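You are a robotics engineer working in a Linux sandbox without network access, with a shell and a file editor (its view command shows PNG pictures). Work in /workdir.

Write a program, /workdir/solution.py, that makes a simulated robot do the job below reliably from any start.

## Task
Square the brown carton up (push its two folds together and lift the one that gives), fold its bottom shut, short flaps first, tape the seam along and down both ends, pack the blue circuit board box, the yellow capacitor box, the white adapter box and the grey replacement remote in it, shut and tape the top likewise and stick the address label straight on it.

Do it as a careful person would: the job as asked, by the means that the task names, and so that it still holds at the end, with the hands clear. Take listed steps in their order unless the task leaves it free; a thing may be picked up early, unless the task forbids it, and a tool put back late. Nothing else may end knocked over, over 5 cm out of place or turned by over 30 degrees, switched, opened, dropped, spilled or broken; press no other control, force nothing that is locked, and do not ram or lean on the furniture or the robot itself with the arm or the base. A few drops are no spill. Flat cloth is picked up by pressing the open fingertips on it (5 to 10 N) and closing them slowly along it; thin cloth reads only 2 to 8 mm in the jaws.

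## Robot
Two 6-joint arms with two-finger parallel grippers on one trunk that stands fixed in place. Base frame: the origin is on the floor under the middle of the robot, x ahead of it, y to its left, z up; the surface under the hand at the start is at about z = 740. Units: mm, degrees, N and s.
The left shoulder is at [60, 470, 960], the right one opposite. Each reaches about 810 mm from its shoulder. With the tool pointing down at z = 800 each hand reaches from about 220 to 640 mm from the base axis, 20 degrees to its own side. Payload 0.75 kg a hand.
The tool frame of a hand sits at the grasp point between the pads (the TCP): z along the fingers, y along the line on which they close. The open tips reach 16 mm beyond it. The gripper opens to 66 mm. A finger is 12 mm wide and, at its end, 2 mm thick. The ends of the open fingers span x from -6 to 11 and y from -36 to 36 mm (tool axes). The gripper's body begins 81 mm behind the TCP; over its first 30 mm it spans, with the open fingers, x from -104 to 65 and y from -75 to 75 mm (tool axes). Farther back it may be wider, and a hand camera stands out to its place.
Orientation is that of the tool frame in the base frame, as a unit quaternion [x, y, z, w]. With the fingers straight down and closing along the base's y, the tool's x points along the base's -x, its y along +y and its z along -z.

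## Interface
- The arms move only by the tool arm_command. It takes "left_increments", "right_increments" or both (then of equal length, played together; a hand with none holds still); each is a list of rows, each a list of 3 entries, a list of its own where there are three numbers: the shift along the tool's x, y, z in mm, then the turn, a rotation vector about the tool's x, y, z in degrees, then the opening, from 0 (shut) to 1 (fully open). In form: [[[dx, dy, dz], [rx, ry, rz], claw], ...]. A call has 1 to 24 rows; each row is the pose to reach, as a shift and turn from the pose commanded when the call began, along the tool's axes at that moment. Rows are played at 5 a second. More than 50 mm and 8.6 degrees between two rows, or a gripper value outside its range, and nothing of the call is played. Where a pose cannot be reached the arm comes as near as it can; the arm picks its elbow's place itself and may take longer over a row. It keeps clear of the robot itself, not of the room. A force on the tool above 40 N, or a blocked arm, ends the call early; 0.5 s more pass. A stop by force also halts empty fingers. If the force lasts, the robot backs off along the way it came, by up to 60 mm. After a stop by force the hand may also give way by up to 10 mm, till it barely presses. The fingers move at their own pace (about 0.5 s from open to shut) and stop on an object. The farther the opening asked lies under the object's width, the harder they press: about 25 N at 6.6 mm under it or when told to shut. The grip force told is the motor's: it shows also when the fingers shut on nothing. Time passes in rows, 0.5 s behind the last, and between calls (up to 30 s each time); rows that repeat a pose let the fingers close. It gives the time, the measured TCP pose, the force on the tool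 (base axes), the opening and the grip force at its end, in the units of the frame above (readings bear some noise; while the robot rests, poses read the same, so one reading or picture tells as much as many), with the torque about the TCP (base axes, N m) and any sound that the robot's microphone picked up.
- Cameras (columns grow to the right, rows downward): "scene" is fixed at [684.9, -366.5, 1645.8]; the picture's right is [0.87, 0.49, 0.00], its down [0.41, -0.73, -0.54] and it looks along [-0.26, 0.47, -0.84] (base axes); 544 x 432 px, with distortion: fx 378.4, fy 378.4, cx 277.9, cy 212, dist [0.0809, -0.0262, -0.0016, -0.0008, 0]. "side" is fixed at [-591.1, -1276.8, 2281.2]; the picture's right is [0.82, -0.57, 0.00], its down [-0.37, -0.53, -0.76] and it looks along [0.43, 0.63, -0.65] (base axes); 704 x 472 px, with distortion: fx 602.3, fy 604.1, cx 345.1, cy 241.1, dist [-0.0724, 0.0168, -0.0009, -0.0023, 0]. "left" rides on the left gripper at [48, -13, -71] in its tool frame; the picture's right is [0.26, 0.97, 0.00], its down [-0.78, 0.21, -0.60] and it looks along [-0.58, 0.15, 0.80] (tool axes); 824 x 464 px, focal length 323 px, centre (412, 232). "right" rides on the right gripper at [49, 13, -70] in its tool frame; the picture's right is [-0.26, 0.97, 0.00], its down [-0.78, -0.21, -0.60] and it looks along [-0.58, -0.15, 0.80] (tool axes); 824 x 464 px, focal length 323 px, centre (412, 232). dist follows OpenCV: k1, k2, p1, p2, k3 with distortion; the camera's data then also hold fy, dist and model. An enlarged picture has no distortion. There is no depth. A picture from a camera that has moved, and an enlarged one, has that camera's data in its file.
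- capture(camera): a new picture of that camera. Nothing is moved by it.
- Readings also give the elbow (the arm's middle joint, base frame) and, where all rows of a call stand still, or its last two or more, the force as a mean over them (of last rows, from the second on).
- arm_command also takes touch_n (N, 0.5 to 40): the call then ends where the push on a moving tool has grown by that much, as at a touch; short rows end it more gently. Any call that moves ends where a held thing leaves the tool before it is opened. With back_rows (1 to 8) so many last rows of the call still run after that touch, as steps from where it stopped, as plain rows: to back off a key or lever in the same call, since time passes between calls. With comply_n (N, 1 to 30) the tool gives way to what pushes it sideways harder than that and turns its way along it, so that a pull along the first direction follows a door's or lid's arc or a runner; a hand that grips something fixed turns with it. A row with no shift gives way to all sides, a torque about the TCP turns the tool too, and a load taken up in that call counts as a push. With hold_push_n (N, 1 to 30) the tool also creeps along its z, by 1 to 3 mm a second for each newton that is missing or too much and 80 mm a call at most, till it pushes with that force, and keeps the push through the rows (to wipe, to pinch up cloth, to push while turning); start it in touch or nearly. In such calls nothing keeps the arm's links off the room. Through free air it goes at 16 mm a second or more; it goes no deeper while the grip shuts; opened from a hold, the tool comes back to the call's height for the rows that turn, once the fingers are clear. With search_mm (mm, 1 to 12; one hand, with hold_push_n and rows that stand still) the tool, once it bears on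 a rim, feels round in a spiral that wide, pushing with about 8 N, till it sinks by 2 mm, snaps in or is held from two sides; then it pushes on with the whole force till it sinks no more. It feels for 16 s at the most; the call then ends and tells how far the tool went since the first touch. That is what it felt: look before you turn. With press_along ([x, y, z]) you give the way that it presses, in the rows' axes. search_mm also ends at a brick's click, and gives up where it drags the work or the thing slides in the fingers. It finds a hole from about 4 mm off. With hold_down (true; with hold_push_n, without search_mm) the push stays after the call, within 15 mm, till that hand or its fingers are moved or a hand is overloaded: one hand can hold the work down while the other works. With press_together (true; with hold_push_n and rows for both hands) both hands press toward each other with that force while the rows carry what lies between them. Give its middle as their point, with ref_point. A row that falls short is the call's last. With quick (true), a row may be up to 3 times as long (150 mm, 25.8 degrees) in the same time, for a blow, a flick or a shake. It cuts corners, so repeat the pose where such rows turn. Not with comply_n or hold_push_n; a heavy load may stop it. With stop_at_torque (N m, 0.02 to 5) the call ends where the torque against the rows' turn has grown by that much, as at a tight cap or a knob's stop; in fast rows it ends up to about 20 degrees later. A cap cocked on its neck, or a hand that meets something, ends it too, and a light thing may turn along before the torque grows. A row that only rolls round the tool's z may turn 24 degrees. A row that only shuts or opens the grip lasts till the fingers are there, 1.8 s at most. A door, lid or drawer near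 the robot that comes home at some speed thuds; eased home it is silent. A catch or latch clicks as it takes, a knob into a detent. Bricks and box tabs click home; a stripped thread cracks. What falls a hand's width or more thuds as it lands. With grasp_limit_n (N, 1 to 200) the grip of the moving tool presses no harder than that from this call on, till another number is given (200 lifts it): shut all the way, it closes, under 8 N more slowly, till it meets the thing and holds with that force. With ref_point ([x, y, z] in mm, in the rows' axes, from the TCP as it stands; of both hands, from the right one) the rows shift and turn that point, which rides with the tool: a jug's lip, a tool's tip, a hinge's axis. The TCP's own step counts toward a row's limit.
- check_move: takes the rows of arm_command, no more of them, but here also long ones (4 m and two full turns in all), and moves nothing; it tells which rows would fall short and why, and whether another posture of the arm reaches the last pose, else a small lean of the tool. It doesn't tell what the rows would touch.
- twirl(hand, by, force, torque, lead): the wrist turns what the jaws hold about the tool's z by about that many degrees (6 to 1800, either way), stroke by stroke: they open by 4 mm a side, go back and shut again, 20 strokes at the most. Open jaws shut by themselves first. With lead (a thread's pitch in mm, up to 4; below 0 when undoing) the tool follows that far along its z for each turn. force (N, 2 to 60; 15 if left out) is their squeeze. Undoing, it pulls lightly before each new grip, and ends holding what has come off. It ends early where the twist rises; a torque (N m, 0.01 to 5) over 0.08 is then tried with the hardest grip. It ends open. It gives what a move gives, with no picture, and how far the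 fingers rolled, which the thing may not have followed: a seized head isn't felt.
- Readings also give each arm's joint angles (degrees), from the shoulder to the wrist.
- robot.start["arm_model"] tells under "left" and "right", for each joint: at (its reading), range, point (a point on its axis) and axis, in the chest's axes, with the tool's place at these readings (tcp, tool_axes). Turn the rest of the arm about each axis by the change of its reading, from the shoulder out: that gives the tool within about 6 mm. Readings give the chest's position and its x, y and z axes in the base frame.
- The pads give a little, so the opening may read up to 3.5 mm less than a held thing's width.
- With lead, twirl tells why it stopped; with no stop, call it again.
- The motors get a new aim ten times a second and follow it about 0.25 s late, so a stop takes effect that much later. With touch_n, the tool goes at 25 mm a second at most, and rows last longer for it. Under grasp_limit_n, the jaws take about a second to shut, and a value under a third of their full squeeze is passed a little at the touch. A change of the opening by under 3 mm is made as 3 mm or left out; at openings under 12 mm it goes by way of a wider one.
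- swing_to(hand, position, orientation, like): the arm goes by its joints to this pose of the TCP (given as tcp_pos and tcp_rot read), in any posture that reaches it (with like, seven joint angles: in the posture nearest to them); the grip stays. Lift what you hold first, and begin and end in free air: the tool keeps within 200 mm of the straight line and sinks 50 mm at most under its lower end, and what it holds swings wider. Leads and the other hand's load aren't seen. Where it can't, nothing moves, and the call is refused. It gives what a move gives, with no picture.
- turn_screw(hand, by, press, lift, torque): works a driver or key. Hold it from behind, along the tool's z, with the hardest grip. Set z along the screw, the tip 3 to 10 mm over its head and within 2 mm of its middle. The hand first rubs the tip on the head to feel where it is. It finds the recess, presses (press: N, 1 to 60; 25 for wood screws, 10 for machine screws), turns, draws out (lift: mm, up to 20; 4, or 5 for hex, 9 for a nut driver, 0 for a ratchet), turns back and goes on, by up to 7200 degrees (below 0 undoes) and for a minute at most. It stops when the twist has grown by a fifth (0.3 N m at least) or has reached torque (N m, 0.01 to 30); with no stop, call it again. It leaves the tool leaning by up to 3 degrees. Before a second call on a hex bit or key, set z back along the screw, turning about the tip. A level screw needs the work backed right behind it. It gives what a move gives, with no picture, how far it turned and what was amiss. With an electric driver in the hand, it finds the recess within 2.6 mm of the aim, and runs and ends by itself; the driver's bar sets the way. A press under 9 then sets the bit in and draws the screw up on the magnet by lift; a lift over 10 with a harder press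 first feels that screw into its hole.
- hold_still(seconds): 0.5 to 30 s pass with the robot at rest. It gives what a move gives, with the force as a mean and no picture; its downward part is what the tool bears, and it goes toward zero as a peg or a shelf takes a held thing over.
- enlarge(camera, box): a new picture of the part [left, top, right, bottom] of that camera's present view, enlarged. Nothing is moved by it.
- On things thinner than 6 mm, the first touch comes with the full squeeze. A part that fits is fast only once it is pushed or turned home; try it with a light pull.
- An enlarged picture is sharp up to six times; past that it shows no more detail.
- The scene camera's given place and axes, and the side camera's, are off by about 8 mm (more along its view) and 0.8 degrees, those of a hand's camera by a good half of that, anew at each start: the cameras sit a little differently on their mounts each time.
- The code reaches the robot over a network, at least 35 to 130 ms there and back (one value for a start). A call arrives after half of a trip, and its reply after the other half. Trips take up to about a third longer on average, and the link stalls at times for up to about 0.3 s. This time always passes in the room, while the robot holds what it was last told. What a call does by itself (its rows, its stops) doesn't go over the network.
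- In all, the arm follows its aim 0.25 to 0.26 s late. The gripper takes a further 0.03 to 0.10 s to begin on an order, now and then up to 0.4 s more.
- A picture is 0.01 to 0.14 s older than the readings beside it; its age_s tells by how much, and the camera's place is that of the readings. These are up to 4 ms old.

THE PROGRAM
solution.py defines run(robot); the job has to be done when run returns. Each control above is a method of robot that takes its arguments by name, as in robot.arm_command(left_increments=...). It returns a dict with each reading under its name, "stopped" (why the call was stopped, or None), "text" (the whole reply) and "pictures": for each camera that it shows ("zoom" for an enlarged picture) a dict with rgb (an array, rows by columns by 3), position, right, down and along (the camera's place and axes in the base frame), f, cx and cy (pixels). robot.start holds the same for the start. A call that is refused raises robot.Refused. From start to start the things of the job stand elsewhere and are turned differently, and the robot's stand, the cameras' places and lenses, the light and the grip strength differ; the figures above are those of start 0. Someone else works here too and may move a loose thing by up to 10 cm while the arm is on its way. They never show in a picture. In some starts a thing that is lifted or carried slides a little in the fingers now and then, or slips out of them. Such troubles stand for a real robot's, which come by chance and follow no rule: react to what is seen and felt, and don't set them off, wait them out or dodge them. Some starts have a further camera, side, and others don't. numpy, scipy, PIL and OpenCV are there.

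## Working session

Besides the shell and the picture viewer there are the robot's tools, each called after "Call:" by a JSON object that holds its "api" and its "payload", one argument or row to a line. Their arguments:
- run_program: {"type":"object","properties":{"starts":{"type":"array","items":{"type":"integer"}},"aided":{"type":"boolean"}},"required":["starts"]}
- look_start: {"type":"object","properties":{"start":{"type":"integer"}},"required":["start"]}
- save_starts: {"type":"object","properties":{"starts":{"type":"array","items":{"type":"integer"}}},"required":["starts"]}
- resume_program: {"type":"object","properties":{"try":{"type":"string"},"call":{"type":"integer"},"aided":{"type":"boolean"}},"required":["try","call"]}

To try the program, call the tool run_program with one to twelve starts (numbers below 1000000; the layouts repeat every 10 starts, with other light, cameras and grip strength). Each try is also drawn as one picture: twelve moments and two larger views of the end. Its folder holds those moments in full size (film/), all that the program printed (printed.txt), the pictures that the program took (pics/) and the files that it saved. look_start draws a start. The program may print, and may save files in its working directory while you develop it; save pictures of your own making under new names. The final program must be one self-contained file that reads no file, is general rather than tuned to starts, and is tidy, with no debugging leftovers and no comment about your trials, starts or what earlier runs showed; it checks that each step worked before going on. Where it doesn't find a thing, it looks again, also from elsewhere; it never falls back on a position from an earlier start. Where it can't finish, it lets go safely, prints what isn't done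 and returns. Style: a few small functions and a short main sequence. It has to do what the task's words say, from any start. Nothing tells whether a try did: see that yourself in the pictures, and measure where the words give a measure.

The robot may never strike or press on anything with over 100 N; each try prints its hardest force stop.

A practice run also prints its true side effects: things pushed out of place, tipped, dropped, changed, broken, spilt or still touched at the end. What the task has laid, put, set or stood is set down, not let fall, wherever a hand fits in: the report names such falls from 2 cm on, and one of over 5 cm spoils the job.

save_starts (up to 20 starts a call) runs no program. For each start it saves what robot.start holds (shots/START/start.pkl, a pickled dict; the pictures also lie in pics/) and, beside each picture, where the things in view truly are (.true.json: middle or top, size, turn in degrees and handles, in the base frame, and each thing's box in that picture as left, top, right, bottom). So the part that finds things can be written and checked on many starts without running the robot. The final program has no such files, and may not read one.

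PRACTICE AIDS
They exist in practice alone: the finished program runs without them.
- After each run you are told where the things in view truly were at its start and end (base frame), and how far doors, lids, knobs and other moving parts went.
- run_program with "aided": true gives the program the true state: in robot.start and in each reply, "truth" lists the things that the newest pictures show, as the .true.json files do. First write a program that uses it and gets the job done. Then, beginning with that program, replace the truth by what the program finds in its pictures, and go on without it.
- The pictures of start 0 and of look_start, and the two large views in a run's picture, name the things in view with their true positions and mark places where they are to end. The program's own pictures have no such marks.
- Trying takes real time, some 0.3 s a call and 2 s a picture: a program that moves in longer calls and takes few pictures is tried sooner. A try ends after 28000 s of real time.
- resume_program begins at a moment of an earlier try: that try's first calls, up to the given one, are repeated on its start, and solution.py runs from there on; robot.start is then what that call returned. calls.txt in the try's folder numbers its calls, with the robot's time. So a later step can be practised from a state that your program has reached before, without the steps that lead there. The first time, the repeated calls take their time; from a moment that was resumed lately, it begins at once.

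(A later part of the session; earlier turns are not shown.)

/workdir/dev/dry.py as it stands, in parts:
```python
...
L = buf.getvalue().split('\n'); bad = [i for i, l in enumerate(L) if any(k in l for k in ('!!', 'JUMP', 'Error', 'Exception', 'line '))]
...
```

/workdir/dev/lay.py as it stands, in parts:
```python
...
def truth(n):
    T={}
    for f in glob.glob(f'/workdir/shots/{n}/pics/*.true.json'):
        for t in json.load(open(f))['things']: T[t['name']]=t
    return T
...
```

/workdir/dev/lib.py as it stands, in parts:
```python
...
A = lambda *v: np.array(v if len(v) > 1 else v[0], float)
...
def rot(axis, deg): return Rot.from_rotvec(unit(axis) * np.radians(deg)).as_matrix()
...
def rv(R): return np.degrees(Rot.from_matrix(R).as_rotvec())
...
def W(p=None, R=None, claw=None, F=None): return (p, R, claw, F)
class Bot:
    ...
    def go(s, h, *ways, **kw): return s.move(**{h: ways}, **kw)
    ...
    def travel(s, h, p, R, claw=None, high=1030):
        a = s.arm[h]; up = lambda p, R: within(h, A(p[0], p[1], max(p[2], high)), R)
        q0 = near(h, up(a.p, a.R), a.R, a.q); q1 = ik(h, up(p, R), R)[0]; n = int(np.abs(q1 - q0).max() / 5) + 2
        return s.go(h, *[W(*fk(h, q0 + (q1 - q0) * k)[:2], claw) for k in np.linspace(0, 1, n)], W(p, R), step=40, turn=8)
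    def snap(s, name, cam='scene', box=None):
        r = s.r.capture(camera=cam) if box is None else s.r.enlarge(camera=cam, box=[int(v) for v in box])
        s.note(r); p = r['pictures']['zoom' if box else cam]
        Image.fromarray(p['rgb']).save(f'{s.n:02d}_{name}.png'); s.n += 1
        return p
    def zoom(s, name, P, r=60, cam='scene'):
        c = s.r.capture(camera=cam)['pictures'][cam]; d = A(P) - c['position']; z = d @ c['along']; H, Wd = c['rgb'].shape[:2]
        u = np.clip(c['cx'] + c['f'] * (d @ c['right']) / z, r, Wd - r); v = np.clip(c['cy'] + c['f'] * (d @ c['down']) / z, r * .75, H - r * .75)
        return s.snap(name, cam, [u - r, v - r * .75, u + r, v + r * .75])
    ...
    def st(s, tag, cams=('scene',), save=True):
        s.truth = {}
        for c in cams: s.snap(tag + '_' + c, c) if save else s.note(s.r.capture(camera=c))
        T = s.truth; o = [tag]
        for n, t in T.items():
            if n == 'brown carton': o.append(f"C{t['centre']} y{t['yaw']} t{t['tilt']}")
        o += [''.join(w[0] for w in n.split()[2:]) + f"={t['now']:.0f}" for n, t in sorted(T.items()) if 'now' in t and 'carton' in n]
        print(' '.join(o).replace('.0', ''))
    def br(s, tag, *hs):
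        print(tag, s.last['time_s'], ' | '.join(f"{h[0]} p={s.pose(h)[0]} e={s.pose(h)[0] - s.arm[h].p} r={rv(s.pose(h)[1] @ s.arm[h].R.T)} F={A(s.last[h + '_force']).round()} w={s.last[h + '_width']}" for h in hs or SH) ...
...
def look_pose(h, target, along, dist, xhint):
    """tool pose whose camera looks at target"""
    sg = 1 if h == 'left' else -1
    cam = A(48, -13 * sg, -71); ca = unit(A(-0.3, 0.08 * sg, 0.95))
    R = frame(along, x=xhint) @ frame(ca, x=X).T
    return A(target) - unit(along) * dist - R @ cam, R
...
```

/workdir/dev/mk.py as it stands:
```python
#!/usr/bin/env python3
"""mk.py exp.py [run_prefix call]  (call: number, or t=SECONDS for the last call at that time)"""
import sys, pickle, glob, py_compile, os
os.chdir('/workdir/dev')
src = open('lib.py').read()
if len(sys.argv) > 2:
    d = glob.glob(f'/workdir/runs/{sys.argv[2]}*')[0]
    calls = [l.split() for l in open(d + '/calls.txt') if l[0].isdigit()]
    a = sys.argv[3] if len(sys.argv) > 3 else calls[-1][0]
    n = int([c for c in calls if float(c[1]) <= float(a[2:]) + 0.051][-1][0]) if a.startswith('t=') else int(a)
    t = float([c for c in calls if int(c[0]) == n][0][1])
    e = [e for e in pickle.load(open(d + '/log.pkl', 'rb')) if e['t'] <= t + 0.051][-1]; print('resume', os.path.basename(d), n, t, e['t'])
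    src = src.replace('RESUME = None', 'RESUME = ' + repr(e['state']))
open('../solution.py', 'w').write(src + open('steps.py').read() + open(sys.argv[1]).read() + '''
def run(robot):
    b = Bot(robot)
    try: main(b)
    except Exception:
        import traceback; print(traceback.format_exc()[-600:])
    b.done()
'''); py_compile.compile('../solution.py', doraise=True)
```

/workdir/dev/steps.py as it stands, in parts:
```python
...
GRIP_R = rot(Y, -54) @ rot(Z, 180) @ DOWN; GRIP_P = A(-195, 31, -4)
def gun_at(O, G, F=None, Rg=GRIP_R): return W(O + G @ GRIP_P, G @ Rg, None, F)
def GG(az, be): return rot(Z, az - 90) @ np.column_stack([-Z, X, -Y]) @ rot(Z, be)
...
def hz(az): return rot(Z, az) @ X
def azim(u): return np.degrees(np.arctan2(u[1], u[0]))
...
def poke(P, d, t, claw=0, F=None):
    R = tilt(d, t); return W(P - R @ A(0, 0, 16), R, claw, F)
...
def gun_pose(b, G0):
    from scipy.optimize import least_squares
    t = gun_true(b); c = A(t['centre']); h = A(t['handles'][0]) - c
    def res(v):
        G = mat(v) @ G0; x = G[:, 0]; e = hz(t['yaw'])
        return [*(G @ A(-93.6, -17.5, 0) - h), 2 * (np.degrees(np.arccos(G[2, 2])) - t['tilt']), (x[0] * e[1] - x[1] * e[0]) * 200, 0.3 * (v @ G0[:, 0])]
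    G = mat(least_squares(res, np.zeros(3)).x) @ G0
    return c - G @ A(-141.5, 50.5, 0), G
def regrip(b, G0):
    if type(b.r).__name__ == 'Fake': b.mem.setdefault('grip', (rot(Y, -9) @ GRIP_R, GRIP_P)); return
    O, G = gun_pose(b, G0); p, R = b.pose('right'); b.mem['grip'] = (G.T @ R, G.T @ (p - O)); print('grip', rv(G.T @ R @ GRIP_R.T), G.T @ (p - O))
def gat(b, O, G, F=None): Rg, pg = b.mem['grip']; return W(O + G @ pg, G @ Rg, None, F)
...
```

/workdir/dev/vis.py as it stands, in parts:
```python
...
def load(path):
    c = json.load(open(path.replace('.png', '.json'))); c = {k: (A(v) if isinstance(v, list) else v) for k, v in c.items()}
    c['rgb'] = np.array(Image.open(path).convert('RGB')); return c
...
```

```bash
cd /workdir; cat dev/vis.py; cat dev/zm.py; ls runs | tail -30
```

```text
exec(open('/workdir/dev/lib.py').read())
def load(path):
    c = json.load(open(path.replace('.png', '.json'))); c = {k: (A(v) if isinstance(v, list) else v) for k, v in c.items()}
    c['rgb'] = np.array(Image.open(path).convert('RGB')); return c
def project(c, P):
    d = np.asarray(P, float) - c['position']; z = d @ c['along']; x = d @ c['right'] / z; y = d @ c['down'] / z
    if c.get('dist') is not None:
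        k1, k2, p1, p2, k3 = c['dist']; r = x * x + y * y; s = 1 + k1 * r + k2 * r * r + k3 * r**3
        x, y = x * s + 2 * p1 * x * y + p2 * (r + 2 * x * x), y * s + p1 * (r + 2 * y * y) + 2 * p2 * x * y
    return np.stack([c['cx'] + c['f'] * x, c['cy'] + c.get('fy', c['f']) * y], -1)
def ray(c, u, v): return unit(c['along'] + c['right'] * (u - c['cx']) / c['f'] + c['down'] * (v - c['cy']) / c.get('fy', c['f']))
def hit(c, u, v, z): d = ray(c, u, v); return c['position'] + d * (z - c['position'][2]) / d[2]
def plan(c, x0, x1, y0, y1, z, s=2):
    xs, ys = np.meshgrid(np.arange(x0, x1, 1 / s), np.arange(y1, y0, -1 / s))
    uv = project(c, np.stack([xs, ys, xs * 0 + z], -1)).astype(np.float32)
    return cv2.remap(c['rgb'], uv[..., 0], uv[..., 1], cv2.INTER_LINEAR)
import sys, glob
from PIL import Image, ImageDraw
# zm.py run cols width pattern...   (hand pictures are turned upright when flag r given as first pattern)
d = glob.glob(f'/workdir/runs/{sys.argv[1]}*')[0]; cols, w = int(sys.argv[2]), int(sys.argv[3]); pats = sys.argv[4:]; r = pats[0] == 'r'
fs = sorted(set(sum([glob.glob(f'{d}/{p}') for p in pats[r:]], [])))
ims = [Image.open(f).convert('RGB') for f in fs]; ims = [im.rotate(180 * r).resize((w, im.height * w // im.width), Image.LANCZOS) for im in ims]
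rows = [ims[i:i + cols] for i in range(0, len(ims), cols)]; M = Image.new('RGB', (w * min(cols, len(ims)), sum(max(i.height for i in r) for r in rows))); D = ImageDraw.Draw(M); y = 0; k = 0
for row in rows:
    for j, im in enumerate(row): M.paste(im, (j * w, y)); D.text((j * w + 3, y + 3), fs[k].split('/')[-1], fill=(255, 255, 0)); k += 1
    y += max(i.height for i in row)
if fs: M.save('/tmp/m.png')
021_start3
022_start3
023_start3
024_start3
025_start3
026_start3
027_start3
028_start3
029_start3
030_start3
031_start3
032_start3
033_start3
034_start3
035_start3
036_start3
037_start3
038_start3
039_start3
040_start3
041_start3
042_start3
043_start3
044_start3
045_start3
046_start3
047_start3
048_start3
049_start3
050_start3
```

```bash
cd /workdir; for f in e8 e9 e10; do echo "#### $f"; cat dev/$f.py; done; for r in 036 037 046 047 048 049; do echo "#### $r"; awk '/^def main/,/^def run/' runs/${r}_start3/solution.py; done; ls runs/050_start3 runs/050_start3/film
```

```text
#### e8
def wall(b, tag, save=False):
    b.st(tag, ('scene', 'left', 'right'), save)
    return next((180 - v['now'] if 'back' in n else v['now']) for n, v in b.truth.items() if n.endswith('wall'))
def overfold(b, to=146):
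    fake(b, 'brown carton', centre=[453, 143, 742], yaw=-89)
    c0, u = carton(b); D = 33; c1 = A(440, 0, 740)
    cc = lambda a: c0 + (c1 - c0) * np.clip((a - 30) / 45, 0, 1)
    def lp(a, t, back, F): R = tilt(-u, t); return W(cc(a) + u * (110 + back) + Z * 12 * np.sin(np.radians(t)) - R @ TIP, R, 0.8, F)
    def vb(a, F=None, back=0, c=None):
        r = np.radians(a); p = np.radians(55); g = 66; D = np.interp(a, (55, 80), (22, 37)); e = max(r, p)
        z = u * np.cos(p) - Z * np.sin(p); up = u * np.sin(p) + Z * np.cos(p)
        f = (cc(a) if c is None else c) - u * 112 + Z * 2 + 150 * (-u * np.cos(r) + Z * np.sin(r))
        tipA = f + D * (u * np.cos(e) - Z * np.sin(e))
        return W(tipA + up * g / 2 - z * 16 + (Z * 0.8 - u * 0.6) * back, frame(z, y=up), g / 66, F)
    l = lp(30, 30, 12, None); r = vb(30, back=70)
    b.go('right', W(b.R.p + Z * 30)); b.swing('right', r[0] + Z * 30, r[1]); b.move([W(l[0] + Z * 30, l[1], 0.8)], [r])
    b.move([lp(30, 30, 8, -Z * 3), lp(30, 30, 1, -Z * 3)], [W(vb(30)[0] - u * 20, r[1], 1), vb(30)], step=8); b.st('in')
    aa = np.arange(32.5, 81, 2.5)
    b.move([lp(a, np.interp(a, (30, 70), (30, 40)), 1, -Z * 2) for a in aa], [vb(a, -Z * np.interp(a, (70, 80), (0, 10))) for a in aa]); b.br('80'); b.st('80')
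    b.go('left', W(b.L.p + u * 20 + Z * 5), W(b.L.p + u * 150 + Z * 120)); b.st('free', save=False)
    for lo, hi in ((85, 115), (118, to)):
        b.go('right', *[vb(a, -Z * np.interp(a, (100, 120), (10, 0))) for a in np.linspace(lo, hi, 7)]); b.br(f'a{hi}', 'right'); b.st(f'a{hi}')
    b.go('right', *[vb(a, c=c1) for a in np.arange(to - 5, 74, -5)], vb(75, back=40)); print('rest', wall(b, 'rest'))
    b.go('right', W(b.R.p + Z * 60 - u * 40)); b.r.hold_still(seconds=20); print('later', wall(b, 'later', True))
def main(b):
    overfold(b)
#### e9
def main(b):
    c, u = A(415, -53, 0), hz(155); n = np.cross(u, Z); az = 65; P = lambda s, z: c + u * s + Z * z
    def show(tag, G, pic=True):
        if type(b.r).__name__ == 'Fake': return
        O, Gt = gun_pose(b, G); t = b.truth.get('brown carton', {})
        print(tag, A((O - c) @ u, (O - c) @ n, O[2]), 'rot', A(u, n, Z) @ rv(Gt @ G.T), 'F', A(u, n, Z) @ A(b.last['right_force']), t.get('centre'), t.get('yaw'), [l for l in b.last['text'].split('\n') if 'ound' in l or 'hear' in l])
        if pic: b.zoom(tag, P(110, 890), 40, 'side')
    if type(b.r).__name__ == 'Fake': regrip(b, 0)
    G = GG(az, 55); regrip(b, G); Rg, pg = b.mem['grip']; b.R.point = -Rg.T @ pg
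    G = GG(az, 62); b.go('right', gat(b, P(118, 934), G, -Z * 3 + u * 3), gat(b, P(132, 930), G, u * 3), gat(b, P(132, 914), G), step=4); show('past', G, 0)
    b.go('right', gat(b, P(124, 914), G, -u * 10), step=3); b.go('right', gat(b, P(124, 862), G, -u * 10), step=4); show('down', G, 0)
    b.go('right', gat(b, P(124, 912), G, -u * 10), step=4); show('up', G, 0)
    b.go('right', gat(b, P(135, 912), G), gat(b, P(135, 868), G), step=4); show('down', G)
    for be in (40, 30, 24, 18, 12):
        G = GG(az, be); b.go('right', gat(b, P(135, 864), G, -u * 3), step=4, turn=3); show(f'b{be}', G, be == 18)
    b.go('right', gat(b, P(145, 870), G), step=4); show('away', G)
    b.go('right', gat(b, P(200, 900) - n * 170, GG(az, 35))); print([l for l in b.last['text'].split('\n') if 'heard' in l])
    b.go('left', W(b.L.p + Z * 60), W(b.L.p + Z * 100 + n * 150, claw=1))
    b.swing('left', *look_pose('left', P(113, 900), hz(-55) - Z * 0.6, 250, Z)); b.zoom('wallz', P(113, 880), 120, 'left')
#### e10
def main(b):
    c, u = A(417, -45, 0), hz(158); n = np.cross(u, Z); az = 158; rim = 842
    b.move([W(b.L.p + Z * 100), W(b.L.p + A(0, 100, 130))], [W(b.R.p + Z * 70), W(b.R.p + A(-80, -120, 110))])
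    def wedge(z, claw): return poke(c + n * 5 + Z * (rim + z) - n * z * 0.3, n, 25, claw)
    def long(s, phi, out=0, up=0, F=None):
        rho = np.interp(phi, (-45, 40, 80), (58, 55, 45))
        return poke(on_flap(c, n * s, 75, rim + 4, phi, rho, u * 0) + n * s * out + Z * up, hz(az + 115) if s > 0 else hz(az - 55), np.interp(phi, (-45, 30, 90), (55, 50, 45)), 0, F)
    b.travel('left', *long(1, -45, 35, 30)[:3]); b.travel('right', *wedge(60, 0.6)[:3]); b.go('right', wedge(12, 0.6), step=10); b.go('right', W(claw=1)); b.br('in'); b.st('in')
    b.go('right', wedge(-20, 1), step=4); b.br('down'); b.st('down', ('scene', 'right'))
    b.go('left', long(1, -45, 25), *[long(1, p) for p in np.linspace(-45, 50, 10)], step=10); b.br('l50'); b.st('l50', ('scene', 'right'))
    b.go('right', W(claw=0.3)); b.go('right', wedge(90, 0.3), step=15); b.st('out')
    b.go('left', *[long(1, p, F=-Z * 12) for p in (60, 70, 80, 90)], step=10); b.st('l90', save=False)
    b.go('right', W(b.R.p - n * 120 + Z * 30, claw=0), long(-1, -45, 35, 50), long(-1, -45, 25))
    b.go('right', *[long(-1, p, F=-Z * 12 * max(0, np.sin(np.radians(p)))) for p in np.linspace(-45, 90, 14)], step=10); b.br('both'); b.st('both', ('scene', 'left', 'right'))
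    b.r.hold_still(seconds=30); both(b, (long(1, 60, 0, 10), long(-1, 60, 0, 10)), (long(1, 30, 50, 60), long(-1, 30, 50, 60))); b.st('rel', ('scene', 'left', 'right'))
#### 036
def main(b):
    fake(b, 'brown carton left wall', centre=A(416, -52, 866) + 110 * hz(155)); fake(b, 'brown carton right wall', centre=A(416, -52, 866) - 110 * hz(155))
    c, u, n = upright(b, 'u'); az = azim(n); regrip(b, GG(az, 5)); names = set(b.truth)
    def show(tag, P, G):
        if type(b.r).__name__ == 'Fake': return
        O, Gt = gun_pose(b, G); print(tag, 'roller', A((O - c) @ u, (O - c) @ n, O[2]), 'rot', A(u, n, Z) @ rv(Gt @ G.T), 'F', A(u, n, Z) @ A(b.last['right_force']), [(k, v) for k, v in b.truth.items() if 'tape' in k and 'gun' not in k]); b.st(tag, save=False)
        b.zoom(tag, P, 45)
    G = GG(az, 10); P = lambda s, z: c + u * s + Z * z
    b.go('right', gat(b, P(-140, 875), G), step=10); regrip(b, G); b.go('right', gat(b, P(-135, 872), G), step=10); show('near', P(-120, 890), G)
    b.go('right', gat(b, P(-124, 872), G, u * 6), step=3); b.go('right', W(), W(), W()); show('press', P(-120, 890), G)
    G = GG(az, 25); b.go('right', gat(b, P(-124, 895), GG(az, 13), u * 6), gat(b, P(-124, 918), G, u * 6), step=4, turn=2); show('top', P(-120, 890), G)
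    G2 = GG(az, 28)
    b.go('right', gat(b, P(-121, 927), G, u * 4 - Z * 4), gat(b, P(-112, 932), G2, -Z * 8), gat(b, P(-50, 932), G2, -Z * 8 + u * 3), step=4); show('along', P(-90, 900), G2)

def run(robot):
#### 037
def main(b):
    c, u = A(416, -51.5, 0), hz(155); n = np.cross(u, Z); az = 65; show = shower(b, c, u, n); P = lambda s, z: c + u * s + Z * z
    if type(b.r).__name__ == 'Fake': regrip(b, 0)
    G = GG(az, 28); regrip(b, G)
    b.go('right', gat(b, P(-42, 932), G, -Z * 15))
    b.go('left', W(b.L.p + Z * 30), W(b.L.p + Z * 70 + n * 120)); show('off', None, G)
    b.go('right', gat(b, P(25, 932), GG(az, 35), -Z * 15 + u * 3), step=5); show('mid', None, GG(az, 35))
    Q = P(-30, 923) + n * 48; d = hz(270)
    b.go('left', poke(Q + Z * 30 + n * 30, d, 45), poke(Q + Z * 15, d, 45)); b.go('left', poke(Q, d, 45, 0, -Z * 15), step=5); b.br('hold', 'left')
    G = GG(az, 55); b.go('right', gat(b, P(105, 932), G, -Z * 10 + u * 3), step=5, turn=2); show('edge', P(50, 920), G, r=70)
    G = GG(az, 60); b.go('right', gat(b, P(114, 932), G, -Z * 8), gat(b, P(122, 928), G, -Z * 5 - u * 4), gat(b, P(125, 918), G, -u * 5), gat(b, P(125, 865), G, -u * 5), step=4); show('down', P(110, 890), G, 'side', 40)
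    for be in (45, 35, 25):
        G = GG(az, be); off = max(12, 25 * np.cos(np.radians(be)) - 11 * np.sin(np.radians(be)))
        b.go('right', gat(b, P(113 + off, 863), G, -u * 5), turn=2); show(f'b{be}', P(110, 890), G, 'side', 40)
    b.go('right', gat(b, P(113 + off + 5, 845), G), step=3); show('pull', P(110, 890), G, 'side', 40)
    b.go('right', gat(b, P(113 + off + 45, 860), GG(az, 35)), step=5); show('away', P(110, 890), G, 'side', 40); b.zoom('all', P(0, 900), 70)

def run(robot):
#### 046
def main(b):
    c, az = A(415, -51, 856), 156; c1, az1 = A(400, 0, 803), 165; S = -1
    l, r = clamp(c, az, 0, 15, 60); b.travel('left', l[0] + Z * 60, l[1]); b.travel('right', r[0] + Z * 60, r[1]); print(b.q('left'), b.q('right'))
    both(b, clamp(c, az, 0, 15, 60), clamp(c, az, 0, 15, 12)); both(b, clamp(c, az, 0, 15, 0, 12), step=4); b.br('sq'); b.st('sq')
    def at(k): return clamp(c + (c1 - c) * [k, k, 0] + Z * 65, az + (az1 - az) * k, S * 180 * k, 15 * abs(1 - 2 * k), 0, 12)
    both(b, at(0), step=10); b.st('lift'); both(b, *[at(k) for k in np.linspace(0, .5, 7)[1:]]); b.br('half'); b.st('half'); both(b, *[at(k) for k in np.linspace(.5, 1, 7)[1:]]); b.br('over'); b.st('over'); print(b.q('left'), b.q('right'))
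    both(b, clamp(c1 + Z * 20, az1, S * 180, 15, 0, 12), step=15); both(b, clamp(c1 - Z * 3, az1, S * 180, 15, 0, 12), step=4); b.br('set'); b.st('set')
    both(b, clamp(c1, az1, S * 180, 15, 15), step=5); both(b, clamp(c1 + Z * 20, az1, S * 180, 15, 70)); b.st('free')
FL = FR = 1

def run(robot):
#### 047
def main(b):
    fake(b, 'brown carton left wall', centre=[524, -32, 793]); fake(b, 'brown carton right wall', centre=[305, 12, 793])
    p, R = b.R.sent; b.R.sent = (p + Z * 25, R)
    b.move([W(b.L.p + A(0, 40, 150))], [W(b.R.p + A(0, -40, 150))]); b.br('x')
    c, u, n = box(b, 'c'); az = azim(u)
    splay(b, c, n, 75, 846, ((-n, 15, az + 70), (n, 15, az - 60))); b.st('long')
    c, u, n = box(b, 'c')
    splay(b, c, u, 110, 843, ((hz(az + 125), 15, az), (hz(az - 115), 33, az + 45)), 70); b.st('short')

def run(robot):
#### 048
def main(b):
    fake(b, 'brown carton left wall', centre=[518, -33, 793]); fake(b, 'brown carton right wall', centre=[299, 11, 793])
    c, u, n = carry(b, A(400, 70, 0), 162)
    pack(b, 'left', 'blue circuit board box', c, n)
    pack(b, 'left', 'yellow capacitor box', c - u * 66, n, -n * 20)
    pack(b, 'left', 'white adapter box', c + u * 66, n, n * 20)
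    c, u, n = carry(b, A(415, -45, 0), 155)
    pack(b, 'right', 'grey replacement remote', c, u, u * -8, 781, 13); b.travel('right', A(330, -330, 1000), DOWN); b.zoom('packed', c + Z * 800, 70)

def run(robot):
#### 049
def main(b):
    c, u = A(417, -50, 0), hz(157); n = np.cross(u, Z); az = 157; rim = 842
    pack(b, 'right', 'grey replacement remote', c, u, u * -8, 781, 13); b.travel('right', A(330, -330, 1000), DOWN); b.zoom('packed', c + Z * 800, 70)
    def at(phi, out=0, up=0, F=None):
        rho = np.interp(phi, (-30, 30, 80), (60, 55, 47)); t = np.interp(phi, (40, 90), (30, 22))
        return (poke(on_flap(c, u, 110, rim, phi, rho, -n * 25 * np.clip(phi / 60, 0, 1)) + u * out + Z * up, hz(az + np.interp(phi, (0, 60), (150, 125))), t, 0, F),
                poke(on_flap(c, -u, 110, rim, phi, rho, n * 32 * np.clip(phi / 60, 0, 1)) - u * out + Z * up, hz(az - 75), np.interp(phi, (40, 80), (30, 19)), 0, F))
    l, r = at(-30, 30, 50); b.travel('left', *l[:3]); b.travel('right', *r[:3]); both(b, at(-30, 30), step=15); b.st('a')
    both(b, *[at(p) for p in np.linspace(-30, 40, 8)], step=10); b.st('b')
    for hold in (0, 30, 60, 90):
        both(b, *[at(p, F=-Z * 8) for p in np.linspace(50, 130, 9)]); b.br('p'); b.st('p', ('scene', 'left', 'right'), hold == 0); wait(b, hold)
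        both(b, at(100, 0, 5), at(70, 0, 10), at(45, 0, 15)); b.st(f'r{hold}', ('scene', 'left', 'right'), False)

def run(robot):
runs/050_start3:
00_in_scene.png
01_down_scene.png
02_down_right.png
03_l50_scene.png
04_l50_right.png
05_out_scene.png
06_both_scene.png
07_both_left.png
08_both_right.png
09_rel_scene.png
10_rel_left.png
11_rel_right.png
calls.txt
film
film.png
log.pkl
pics
printed.txt
solution.py

runs/050_start3/film:
00_736s.png
01_776s.png
02_847s.png
03_913s.png
04_974s.png
05_988s.png
06_997s.png
07_1001s.png
08_1003s.png
09_1012s.png
10_1045s.png
11_1046s.png
```

View /workdir/start0/pics/000_scene.png

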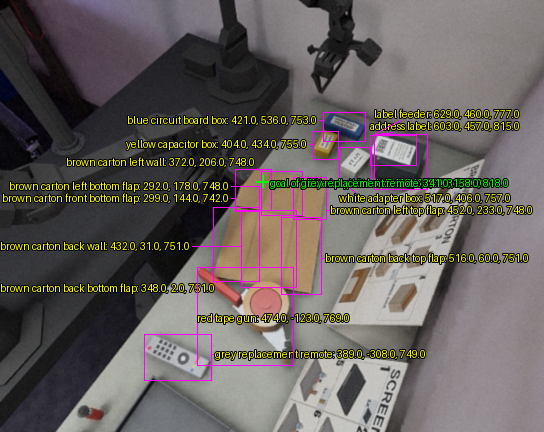

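View /workdir/start0/pics/000_side.png

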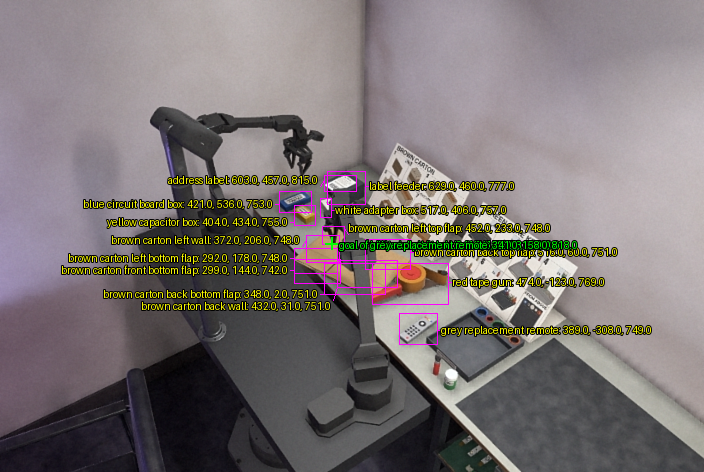

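```bash
cd /workdir; python3 dev/zm.py 050 2 600 '09*' '06*' '10*' '11*'; tail -12 runs/050_start3/printed.txt | cut -c1-250; cat shots/3/pics/000_scene.true.json | python3 -c "
import json,sys
for t in json.load(sys.stdin)['things']: print({k:v for k,v in t.items() if k!='box'})"
```

```text
in 988.1 l p=[473.  112.9 920.2] e=[-1.5  0.9 -1.7] r=[ 0.3 -0.2  0.3] F=[-0.  0.  1.] w=0.0 | r p=[413.2 -49.  869.8] e=[-1.8  1.   1.3] r=[ 0.4 -0.3  0.2] F=[-4. -5.  2.] w=66.0
in C[390, -116, 792] y158 t90 bbf=90 btf=-46 bw=91 fbf=90 ftf=-43 ltf=74 lw=89 rtf=72 rw=89
down 990.8 l p=[473.  112.9 919.4] e=[-1.5  0.9 -2.5] r=[ 0.4 -0.1  0.3] F=[-1. -0.  2.] w=0.0 | r p=[418.2 -43.  838.1] e=[-0.4 -1.9  1.6] r=[ 0.3 -0.2 -0.1] F=[-7. -8.  2.] w=59.4
down C[394, -112, 792] y159 t90 bbf=90 btf=-46 bw=91 fbf=90 ftf=-43 lbf=90 ltf=95 lw=89 rtf=92
l50 996.7 l p=[434.    5.4 900.2] e=[3.2 2.6 5.2] r=[-0.3 -0.6  0.4] F=[-7. 10.  3.] w=0.0 | r p=[418.3 -42.1 835.9] e=[-0.3 -1.  -0.6] r=[ 0.2 -0.1  0. ] F=[-5. -9.  1.] w=59.7
l50 C[395, -111, 792] y159 t90 bbf=90 btf=43 bw=91 fbf=90 ftf=-43 lbf=90 ltf=95 lw=89 rtf=92
out C[395, -112, 792] y159 t90 bbf=90 btf=44 bw=91 ftf=-43 ltf=85 lw=89 rbf=90 rtf=88 rw=89
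l90 C[395, -112, 792] y159 t90 bbf=90 btf=90 bw=91 fbf=90 ftf=-43 ltf=90 rbf=90 rtf=90 rw=89
both 1011.6 l p=[428.2  -1.6 860.4] e=[ 0.6  4.3 -2.9] r=[0.5 0.  0.2] F=[-6. 10. 15.] w=0.0 | r p=[406.  -84.6 858.7] e=[-2.3 -0.8 -4.6] r=[-0.4  0.1 -0.1] F=[-4. -1.  9.] w=0.0
both C[395, -112, 792] y159 t90 bbf=90 btf=90 bw=91 fbf=90 ftf=84 ltf=90 lw=89 rtf=90 rw=89
rel C[395, -113, 792] y159 t90 bbf=90 btf=52 bw=91 fbf=90 ftf=53 ltf=88 lw=89 rtf=88 rw=89
{'name': 'brown carton', 'centre': [421.0, 206.0, 742.0], 'size': [220.0, 101.0, 4.0], 'yaw': -83.0, 'tilt': 0, 'foot_top_z': [740.0, 743.0]}
{'name': 'blue circuit board box', 'centre': [353.0, 543.0, 753.0], 'size': [125.0, 55.0, 26.0], 'yaw': 30.0, 'tilt': 0, 'foot_top_z': [740.0, 766.0]}
{'name': 'brown carton inside', 'top': [376.0, 201.0, 818.0], 'size': [208.0, 138.0], 'yaw': -83.0}
{'name': 'yellow capacitor box', 'centre': [340.0, 414.0, 755.0], 'size': [85.0, 50.0, 30.0], 'yaw': -103.0, 'tilt': 0, 'foot_top_z': [740.0, 770.0]}
{'name': 'white adapter box', 'centre': [496.0, 416.0, 757.0], 'size': [90.0, 52.0, 34.0], 'yaw': -49.0, 'tilt': 0, 'foot_top_z': [740.0, 774.0]}
{'name': 'grey replacement remote', 'centre': [451.0, -303.0, 749.0], 'size': [150.0, 42.0, 19.0], 'yaw': -15.0, 'tilt': 0, 'foot_top_z': [740.0, 759.0]}
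{'name': 'address label', 'centre': [614.0, 496.0, 815.0], 'size': [76.0, 114.0, 0.0], 'yaw': -73.0, 'tilt': 0, 'foot_top_z': [814.0, 816.0]}
{'name': 'brown carton back bottom flap', 'centre': [350.0, 47.0, 751.0], 'handles': [[325.0, 8.0, 751.0]], 'moves': 'turns', 'axis': [0.12, -0.99, 0.0], 'pivot': [388.0, 52.0, 751.0], 'now': 0.0, 'shut_open': [90.0, 0.0]}
{'name': 'brown carton back wall', 'centre': [438.0, 58.0, 751.0], 'moves': 'turns', 'axis': [-0.99, -0.12, 0.0], 'pivot': [451.0, -52.0, 749.0], 'now': 178.0, 'shut_open': [90.0, 0.0]}
{'name': 'brown carton right wall', 'centre': [442.0, 23.0, 744.0], 'moves': 'turns', 'axis': [-0.99, -0.12, 0.0], 'pivot': [434.0, 97.0, 743.0], 'now': 2.0, 'shut_open': [90.0, 0.0]}
{'name': 'brown carton front bottom flap', 'centre': [332.0, 196.0, 742.0], 'handles': [[299.0, 228.0, 742.0]], 'moves': 'turns', 'axis': [-0.12, 0.99, 0.0], 'pivot': [370.0, 201.0, 742.0], 'now': 0.0, 'shut_open': [90.0, 0.0]}
{'name': 'brown carton left bottom flap', 'centre': [332.0, 231.0, 748.0], 'handles': [[305.0, 204.0, 749.0]], 'moves': 'turns', 'axis': [0.12, -0.99, 0.03], 'pivot': [370.0, 236.0, 748.0], 'now': 0.0, 'shut_open': [90.0, 0.0]}
{'name': 'red tape gun', 'centre': [466.0, -152.0, 769.0], 'size': [307.0, 125.0, 58.0], 'yaw': 0.0, 'tilt': 0, 'foot_top_z': [740.0, 798.0], 'handles': [[373.0, -170.0, 769.0]]}
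{'name': 'brown carton back top flap', 'centre': [526.0, 68.0, 751.0], 'handles': [[556.0, 71.0, 751.0]], 'moves': 'turns', 'axis': [-0.12, 0.99, 0.0], 'pivot': [489.0, 64.0, 751.0], 'now': 0.0, 'shut_open': [90.0, 0.0]}
{'name': 'brown carton left wall', 'centre': [417.0, 241.0, 748.0], 'moves': 'turns', 'axis': [-0.99, -0.12, 0.0], 'pivot': [425.0, 167.0, 749.0], 'now': 2.0, 'shut_open': [90.0, 0.0]}
{'name': 'brown carton front top flap', 'centre': [509.0, 217.0, 742.0], 'handles': [[538.0, 220.0, 742.0]], 'moves': 'turns', 'axis': [0.12, -0.99, 0.0], 'pivot': [471.0, 212.0, 742.0], 'now': 0.0, 'shut_open': [90.0, 0.0]}
```

View /tmp/m.png

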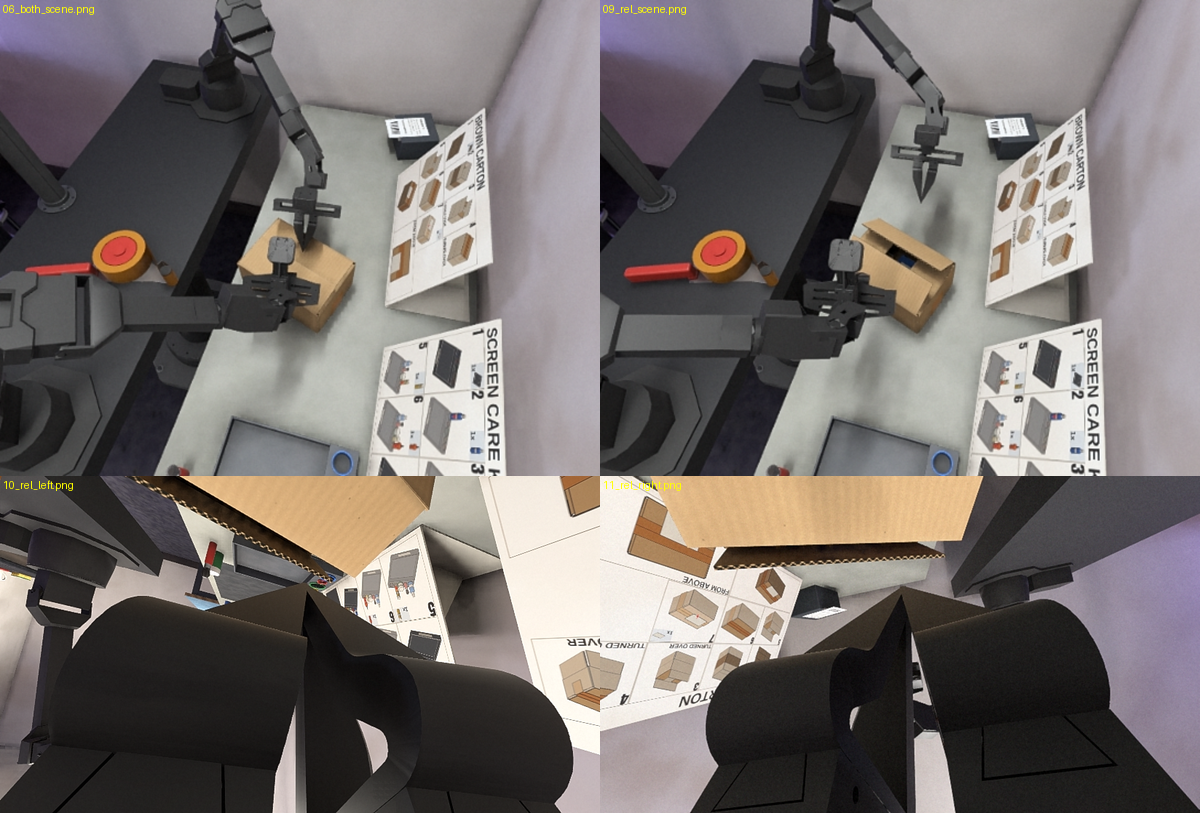

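```bash
cd /workdir/dev; cat >> steps.py <<'EOF'
def tape(b, c, u, top, show):
    n = np.cross(u, Z); az = azim(n); P = lambda s, z: c + u * s + Z * (top + z); g = lambda s, z, be, F=None: gat(b, P(s, z), GG(az, be), F)
    regrip(b, GG(az, 5)); b.go('right', gat(b, P(-165, 70) - n * 60, GG(az, 10))); b.go('right', g(-165, 0, 10), step=20); regrip(b, GG(az, 10)); Rg, pg = b.mem['grip']; b.R.point = -Rg.T @ pg
    b.go('right', g(-140, -60, 10), step=10); show('near', GG(az, 10))
    b.go('right', g(-124, -60, 10, u * 10), W(), W(), step=3); show('press', GG(az, 10))
    b.go('right', g(-124, -25, 13, u * 10), g(-124, -2, 25, u * 10), step=4, turn=2); show('top', GG(az, 25))
    b.go('right', g(-121, 7, 25, u * 6 - Z * 6), g(-112, 12, 28, -Z * 10), g(-42, 12, 28, -Z * 15), step=4); show('along', GG(az, 28), 1); regrip(b, GG(az, 28))
    b.go('left', W(b.L.p + Z * 30), W(b.L.p + Z * 70 + n * 120))
    b.go('right', g(25, 12, 35, -Z * 15 + u * 3), step=5); show('mid', GG(az, 35))
    Q = P(-30, 3) + n * 48; d = hz(270)
    b.go('left', poke(Q + Z * 30 + n * 30, d, 45), poke(Q + Z * 15, d, 45)); b.go('left', poke(Q, d, 45, 0, -Z * 15), step=5); b.br('hold', 'left')
    b.go('right', g(105, 12, 55, -Z * 10 + u * 3), step=5, turn=2); show('edge', GG(az, 55)); regrip(b, GG(az, 55))
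    b.go('right', g(118, 14, 62, -Z * 3 + u * 3), g(132, 10, 62, u * 3), g(132, -6, 62), step=4); show('past', GG(az, 62))
    b.go('right', g(124, -6, 62, -u * 10), step=3); b.go('right', g(124, -58, 62, -u * 10), step=4); show('down', GG(az, 62))
    b.go('right', g(124, -8, 62, -u * 10), step=4); b.go('right', g(135, -8, 62), g(135, -52, 62), step=4); show('down', GG(az, 62))
    for be in (40, 30, 24, 18, 12): b.go('right', g(135, -56, be, -u * 3), step=4, turn=3); show(f'b{be}', GG(az, be))
    b.go('right', g(145, -50, 12), step=4); b.go('right', gat(b, P(200, -10) - n * 170, GG(az, 35)))
EOF
cat > e11.py <<'EOF'
def main(b):
    c, u = A(423, -42, 0), hz(159); n = np.cross(u, Z); top = 848
    def show(tag, G, pic=False):
        if type(b.r).__name__ == 'Fake': return
        O, Gt = gun_pose(b, G); t = b.truth.get('brown carton', {})
        print(tag, A((O - c) @ u, (O - c) @ n, O[2] - top), 'rot', A(u, n, Z) @ rv(Gt @ G.T), 'F', (A(u, n, Z) @ A(b.last['right_force'])).round(), t.get('centre'), t.get('yaw'))
        if pic: b.zoom(tag, c + Z * 830, 60)
    P = c + u * 75 + Z * (top + 5)
    b.go('left', poke(P + Z * 90, -u, 40, 0.7)); b.go('left', poke(P + Z * 50, -u, 40, 0.7), poke(P + Z * 3, -u, 40, 0.7, -Z * 20), step=6); b.st('straddle')
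    b.go('right', W(b.R.p + Z * 100)); t = dict(centre=[17, -147, 862], yaw=19); G = rot(Z, t['yaw']); O = A(t['centre']) - G @ A(-141.5, 50.5, 0)
    p, R = gun_at(O, G)[:2]; b.travel('right', p - R[:, 2] * 10 + Z * 90, R, 0.8, high=1000); b.go('right', W(p - R[:, 2] * 10 + Z * 50), W(p), step=15); b.go('right', W(claw=0)); b.R.load = Z * 5
    b.go('right', gun_at(O + Z * 30, G), step=8); b.go('right', gun_at(O + Z * 120, G), step=20)
    p0 = b.R.p; p1 = A(330, -330, 1080)
    b.go('right', *[W(p0 + (p1 - p0) * k + Z * 60 * np.sin(k * np.pi), rot(Z, t['yaw'] + (-115 - t['yaw']) * k) @ rot(Y, 54 * min(1, 2 * k)) @ GRIP_R) for k in np.linspace(0, 1, 11)[1:]])
    tape(b, c, u, top, show); b.zoom('taped', c + Z * 830, 60); b.zoom('taped', c + Z * 830, 40, 'side')
    b.R.point = np.zeros(3); b.go('right', W(p1, rot(Z, -115) @ rot(Y, 54) @ GRIP_R))
    b.go('left', W(b.L.p + Z * 40)); Q = c + n * 45 + Z * (top + 2); d = -n
    b.go('left', poke(Q + Z * 25, d, 40, 1)); b.go('left', poke(Q, d, 40, 1, -Z * 10), step=5)
    b.go('left', poke(Q + A(-10, 170, 0), d, 30, 1, -Z * 10), step=10); b.st('dragged')
    b.go('left', W(b.L.p + Z * 60))
    b.travel('left', *look_pose('left', A(570, 485, 805), hz(40) - Z * 0.5, 220, Z), 1); b.snap('label', 'left'); b.zoom('label', A(600, 490, 805), 30)
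EOF
./mk.py e11.py 050 && ./dry.py
```

```text
resume 050_start3 567 1045.6 1045.0
  !! call 12 right to [ 550.9 -161.  1142.8] reach 590 j5min 80 margin 36 q [ 30.  29.  38.   6.  81. -42.]
  !! call 13 right to [ 575.5 -104.4 1076.6] reach 595 j5min 75 margin 30 q [ 34.  40.  33.   4.  75. -38.]
  !! call 14 right to [ 551.2  -96.2 1033.1] reach 589 j5min 58 margin 34 q [ 36.  31.  57.   3.  58. -37.]
dry done 44 calls 95.2 s
```

```bash
cd /workdir/dev; sed -i 's/P(-165, 70) - n \* 60/P(-145, 40) - n * 80/; s/g(-165, 0, 10), step=20/g(-150, -30, 10), step=20/' steps.py; ./mk.py e11.py 050 && ./dry.py
```

```text
resume 050_start3 567 1045.6 1045.0
  !! call 13 right to [ 562.9  -98.  1046.3] reach 576 j5min 65 margin 35 q [ 35.  35.  48.   4.  65. -38.]
dry done 44 calls 94.6 s
```

Call:
{"api": "resume_program", "payload": {
  "try": "050_start3",
  "call": 567,
  "aided": true
}}

```text
start 3: the program ran to its end; ended at 1170 s after 109 calls; force stops 0; side effects: so gun is still touched; picture: runs/051_start3/film.png
truly, at the start (base frame, mm): brown carton middle [421.0, 206.0, 742.0], turned -83.0 degrees; blue circuit board box middle [353.0, 543.0, 753.0], turned 30.0 degrees; brown carton inside top [376.0, 201.0, 818.0], turned -83.0 degrees; yellow capacitor box middle [340.0, 414.0, 755.0], turned -103.0 degrees; white adapter box middle [496.0, 416.0, 757.0], turned -49.0 degrees; grey replacement remote middle [451.0, -303.0, 749.0], turned -15.0 degrees; address label middle [614.0, 496.0, 815.0], turned -73.0 degrees; brown carton back bottom flap middle [350.0, 47.0, 751.0], turned to 0.0 degrees (shut 90.0, open 0.0); brown carton back wall middle [438.0, 58.0, 751.0], turned to 178.0 degrees (shut 90.0, open 0.0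); brown carton right wall middle [442.0, 23.0, 744.0], turned to 2.0 degrees (shut 90.0, open 0.0); brown carton front bottom flap middle [332.0, 196.0, 742.0], turned to 0.0 degrees (shut 90.0, open 0.0); brown carton left bottom flap middle [332.0, 231.0, 748.0], turned to 0.0 degrees (shut 90.0, open 0.0); red tape gun middle [466.0, -152.0, 769.0], turned 0.0 degrees; brown carton back top flap middle [526.0, 68.0, 751.0], turned to 0.0 degrees (shut 90.0, open 0.0); brown carton left wall middle [417.0, 241.0, 748.0], turned to 2.0 degrees (shut 90.0, open 0.0); brown carton front top flap middle [509.0, 217.0, 742.0], turned to 0.0 degrees (shut 90.0, open 0.0)
truly, at the end (base frame, mm): brown carton middle [503.0, 32.0, 792.0], turned -152.0 degrees; brown carton inside top [467.0, 100.0, 748.0], turned -152.0 degrees; address label middle [614.0, 496.0, 815.0], turned -73.0 degrees; red tape gun middle [323.0, -364.0, 1030.0], turned -123.0 degrees; label feeder middle [638.0, 504.0, 777.0], turned -73.0 degrees; brown carton back wall middle [428.0, 167.0, 792.0], turned to 91.0 degrees (shut 90.0, open 0.0); brown carton back top flap middle [446.0, 133.0, 843.0], turned to 90.3 degrees (shut 90.0, open 0.0); brown carton left wall middle [564.0, 152.0, 792.0], turned to 89.0 degrees (shut 90.0, open 0.0); brown carton left top flap middle [531.0, 134.0, 839.0], turned to 90.0 degrees (shut 90.0, open 0.0); brown carton front top flap middle [485.0, 66.0, 843.0], turned to 90.1 degrees (shut 90.0, open 0.0); brown carton right top flap middle [400.0, 66.0, 839.0], turned to 90.0 degrees (shut 90.0, open 0.0); carton leaflet middle [724.0, 163.0, 873.0], turned -87.0 degrees; red screen brush middle [318.0, -478.0, 785.0], turned -90.0 degrees; brown carton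 right wall middle [367.0, 47.0, 792.0], turned to 89.0 degrees (shut 90.0, open 0.0); screen care caddy middle [502.0, -465.0, 755.0], turned -90.0 degrees
truly, parts that move: brown carton back bottom flap turns from 90 (shut) to 0 (open) degrees: 0 at the start, 0 to 90.1 on the way, 90 at the end; brown carton back wall turns from 90 (shut) to 0 (open) degrees: 178 at the start, 91 to 178 on the way, 91 at the end; brown carton right wall turns from 90 (shut) to 0 (open) degrees: 2 at the start, 2 to 89 on the way, 89 at the end; brown carton front bottom flap turns from 90 (shut) to 0 (open) degrees: 0 at the start, 0 to 90.1 on the way, 90 at the end; brown carton left bottom flap turns from 90 (shut) to 0 (open) degrees: 0 at the start, 0 to 89.7 on the way, 89.7 at the end; brown carton back top flap turns from 90 (shut) to 0 (open) degrees: 0 at the start, -45.5 to 90.4 on the way, 90.3 at the end; brown carton left wall turns from 90 (shut) to 0 (open) degrees: 2 at the start, 2 to 89 on the way, 89 at the end; brown carton front top flap turns from 90 (shut) to 0 (open) degrees: 0 at the start, -42.9 to 90.3 on the way, 90.1 at the end
straddle C[395, -113, 792] y159 t90 bbf=90 btf=90 bw=91 fbf=90 ftf=89 lbf=90 ltf=90 rtf=90 rw=89
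TXT 1062.6 right hand out of reach, approached as far as the arm can: row 7 (row 7: the arm would meet the robot's body; short by 9.0 mm and 0.0 degrees)
grip [ 2.2 -9.5  2.4] [-207.8   38.7   -3.5]
grip [-2.  -9.3  2.3] [-202.8   32.8   -7.8]
near [-137.2   -0.1  -52.8] rot [ 0.1  0.6 -0.6] F [-10.  16.  -0.] [396.0, -113.0, 792.0] 159.0
TXT 1082.7 heard: rip, snap, rip
press [-125.5    4.2  -56.3] rot [-0.  -3.4 -0.1] F [-16.  16.  -1.] [396.0, -113.0, 792.0] 159.0
TXT 1088.0 heard: snap, rip, rip, rip
top [-98.4   9.    9.4] rot [-1.   0.3 -2.2] F [-7. 13.  3.] [395.0, -113.0, 792.0] 159.0
TXT 1093.7 heard: rip, rip
TXT 1094.6 heard: rip
along [-36.5 -10.4   8.2] rot [ 1.1  0.6 -2.8] F [-3. 11.  8.] [395.0, -113.0, 792.0] 159.0
grip [-3.4 -7.8  2.3] [-206.2   36.9   -7.8]
TXT 1102.1 heard: rip, rip
mid [42.3 -9.7  8.8] rot [ 0.9  2.1 -0.8] F [-1.  7.  7.] [395.0, -113.0, 792.0] 159.0
hold 1107.1 l p=[465.1   6.  860.6] e=[-3.1  2.6 -1.7] r=[ 0.5  0.4 -0.4] F=[ 1.  2. 19.] w=0.0
TXT 1112.5 heard: rip
edge [137.7 -21.4 -21.2] rot [ 2.8  8.  -2.4] F [-5. -9. -5.] [395.0, -113.0, 792.0] 159.0
grip [ 0.1 -4.8  5.7] [-213.8   41.5  -10.6]
past [140.2  -1.5   0.2] rot [0.  1.6 0. ] F [ 2.  2. -1.] [395.0, -113.0, 792.0] 159.0
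TXT 1120.6 heard: rip
down [113.5  -6.2   0.9] rot [ 1.2 -8.3 -2.6] F [19.  4. 13.] [403.0, -116.0, 792.0] 159.0
down [142.1  -5.5 -49.2] rot [-0.1  2.4 -1.1] F [ 1. -0. -1.] [403.0, -116.0, 792.0] 159.0
b40 [132.2  -2.4 -48.5] rot [ 0.   0.8 -0.9] F [ 6. 12. -5.] [403.0, -116.0, 792.0] 159.0
b30 [132.4   2.7 -46.1] rot [-1.   0.7 -0.9] F [ 4. 11. -4.] [403.0, -116.0, 792.0] 159.0
b24 [130.4   6.4 -42.8] rot [-1.9  0.3 -1.4] F [ 3. 12. -3.] [403.0, -116.0, 792.0] 159.0
TXT 1142.4 heard: snap
b18 [132.9   7.9 -43. ] rot [-1.9  0.8 -1. ] F [ 3. 10. -4.] [403.0, -116.0, 792.0] 159.0
b12 [132.8  10.6 -40.7] rot [-2.8  0.2 -1.6] F [ 3. -1. -7.] [403.0, -116.0, 792.0] 159.0
dragged C[502, 31, 793] y-153 t90 btf=90 bw=91 ftf=90 ltf=90 lw=89 rtf=90 rw=89
```

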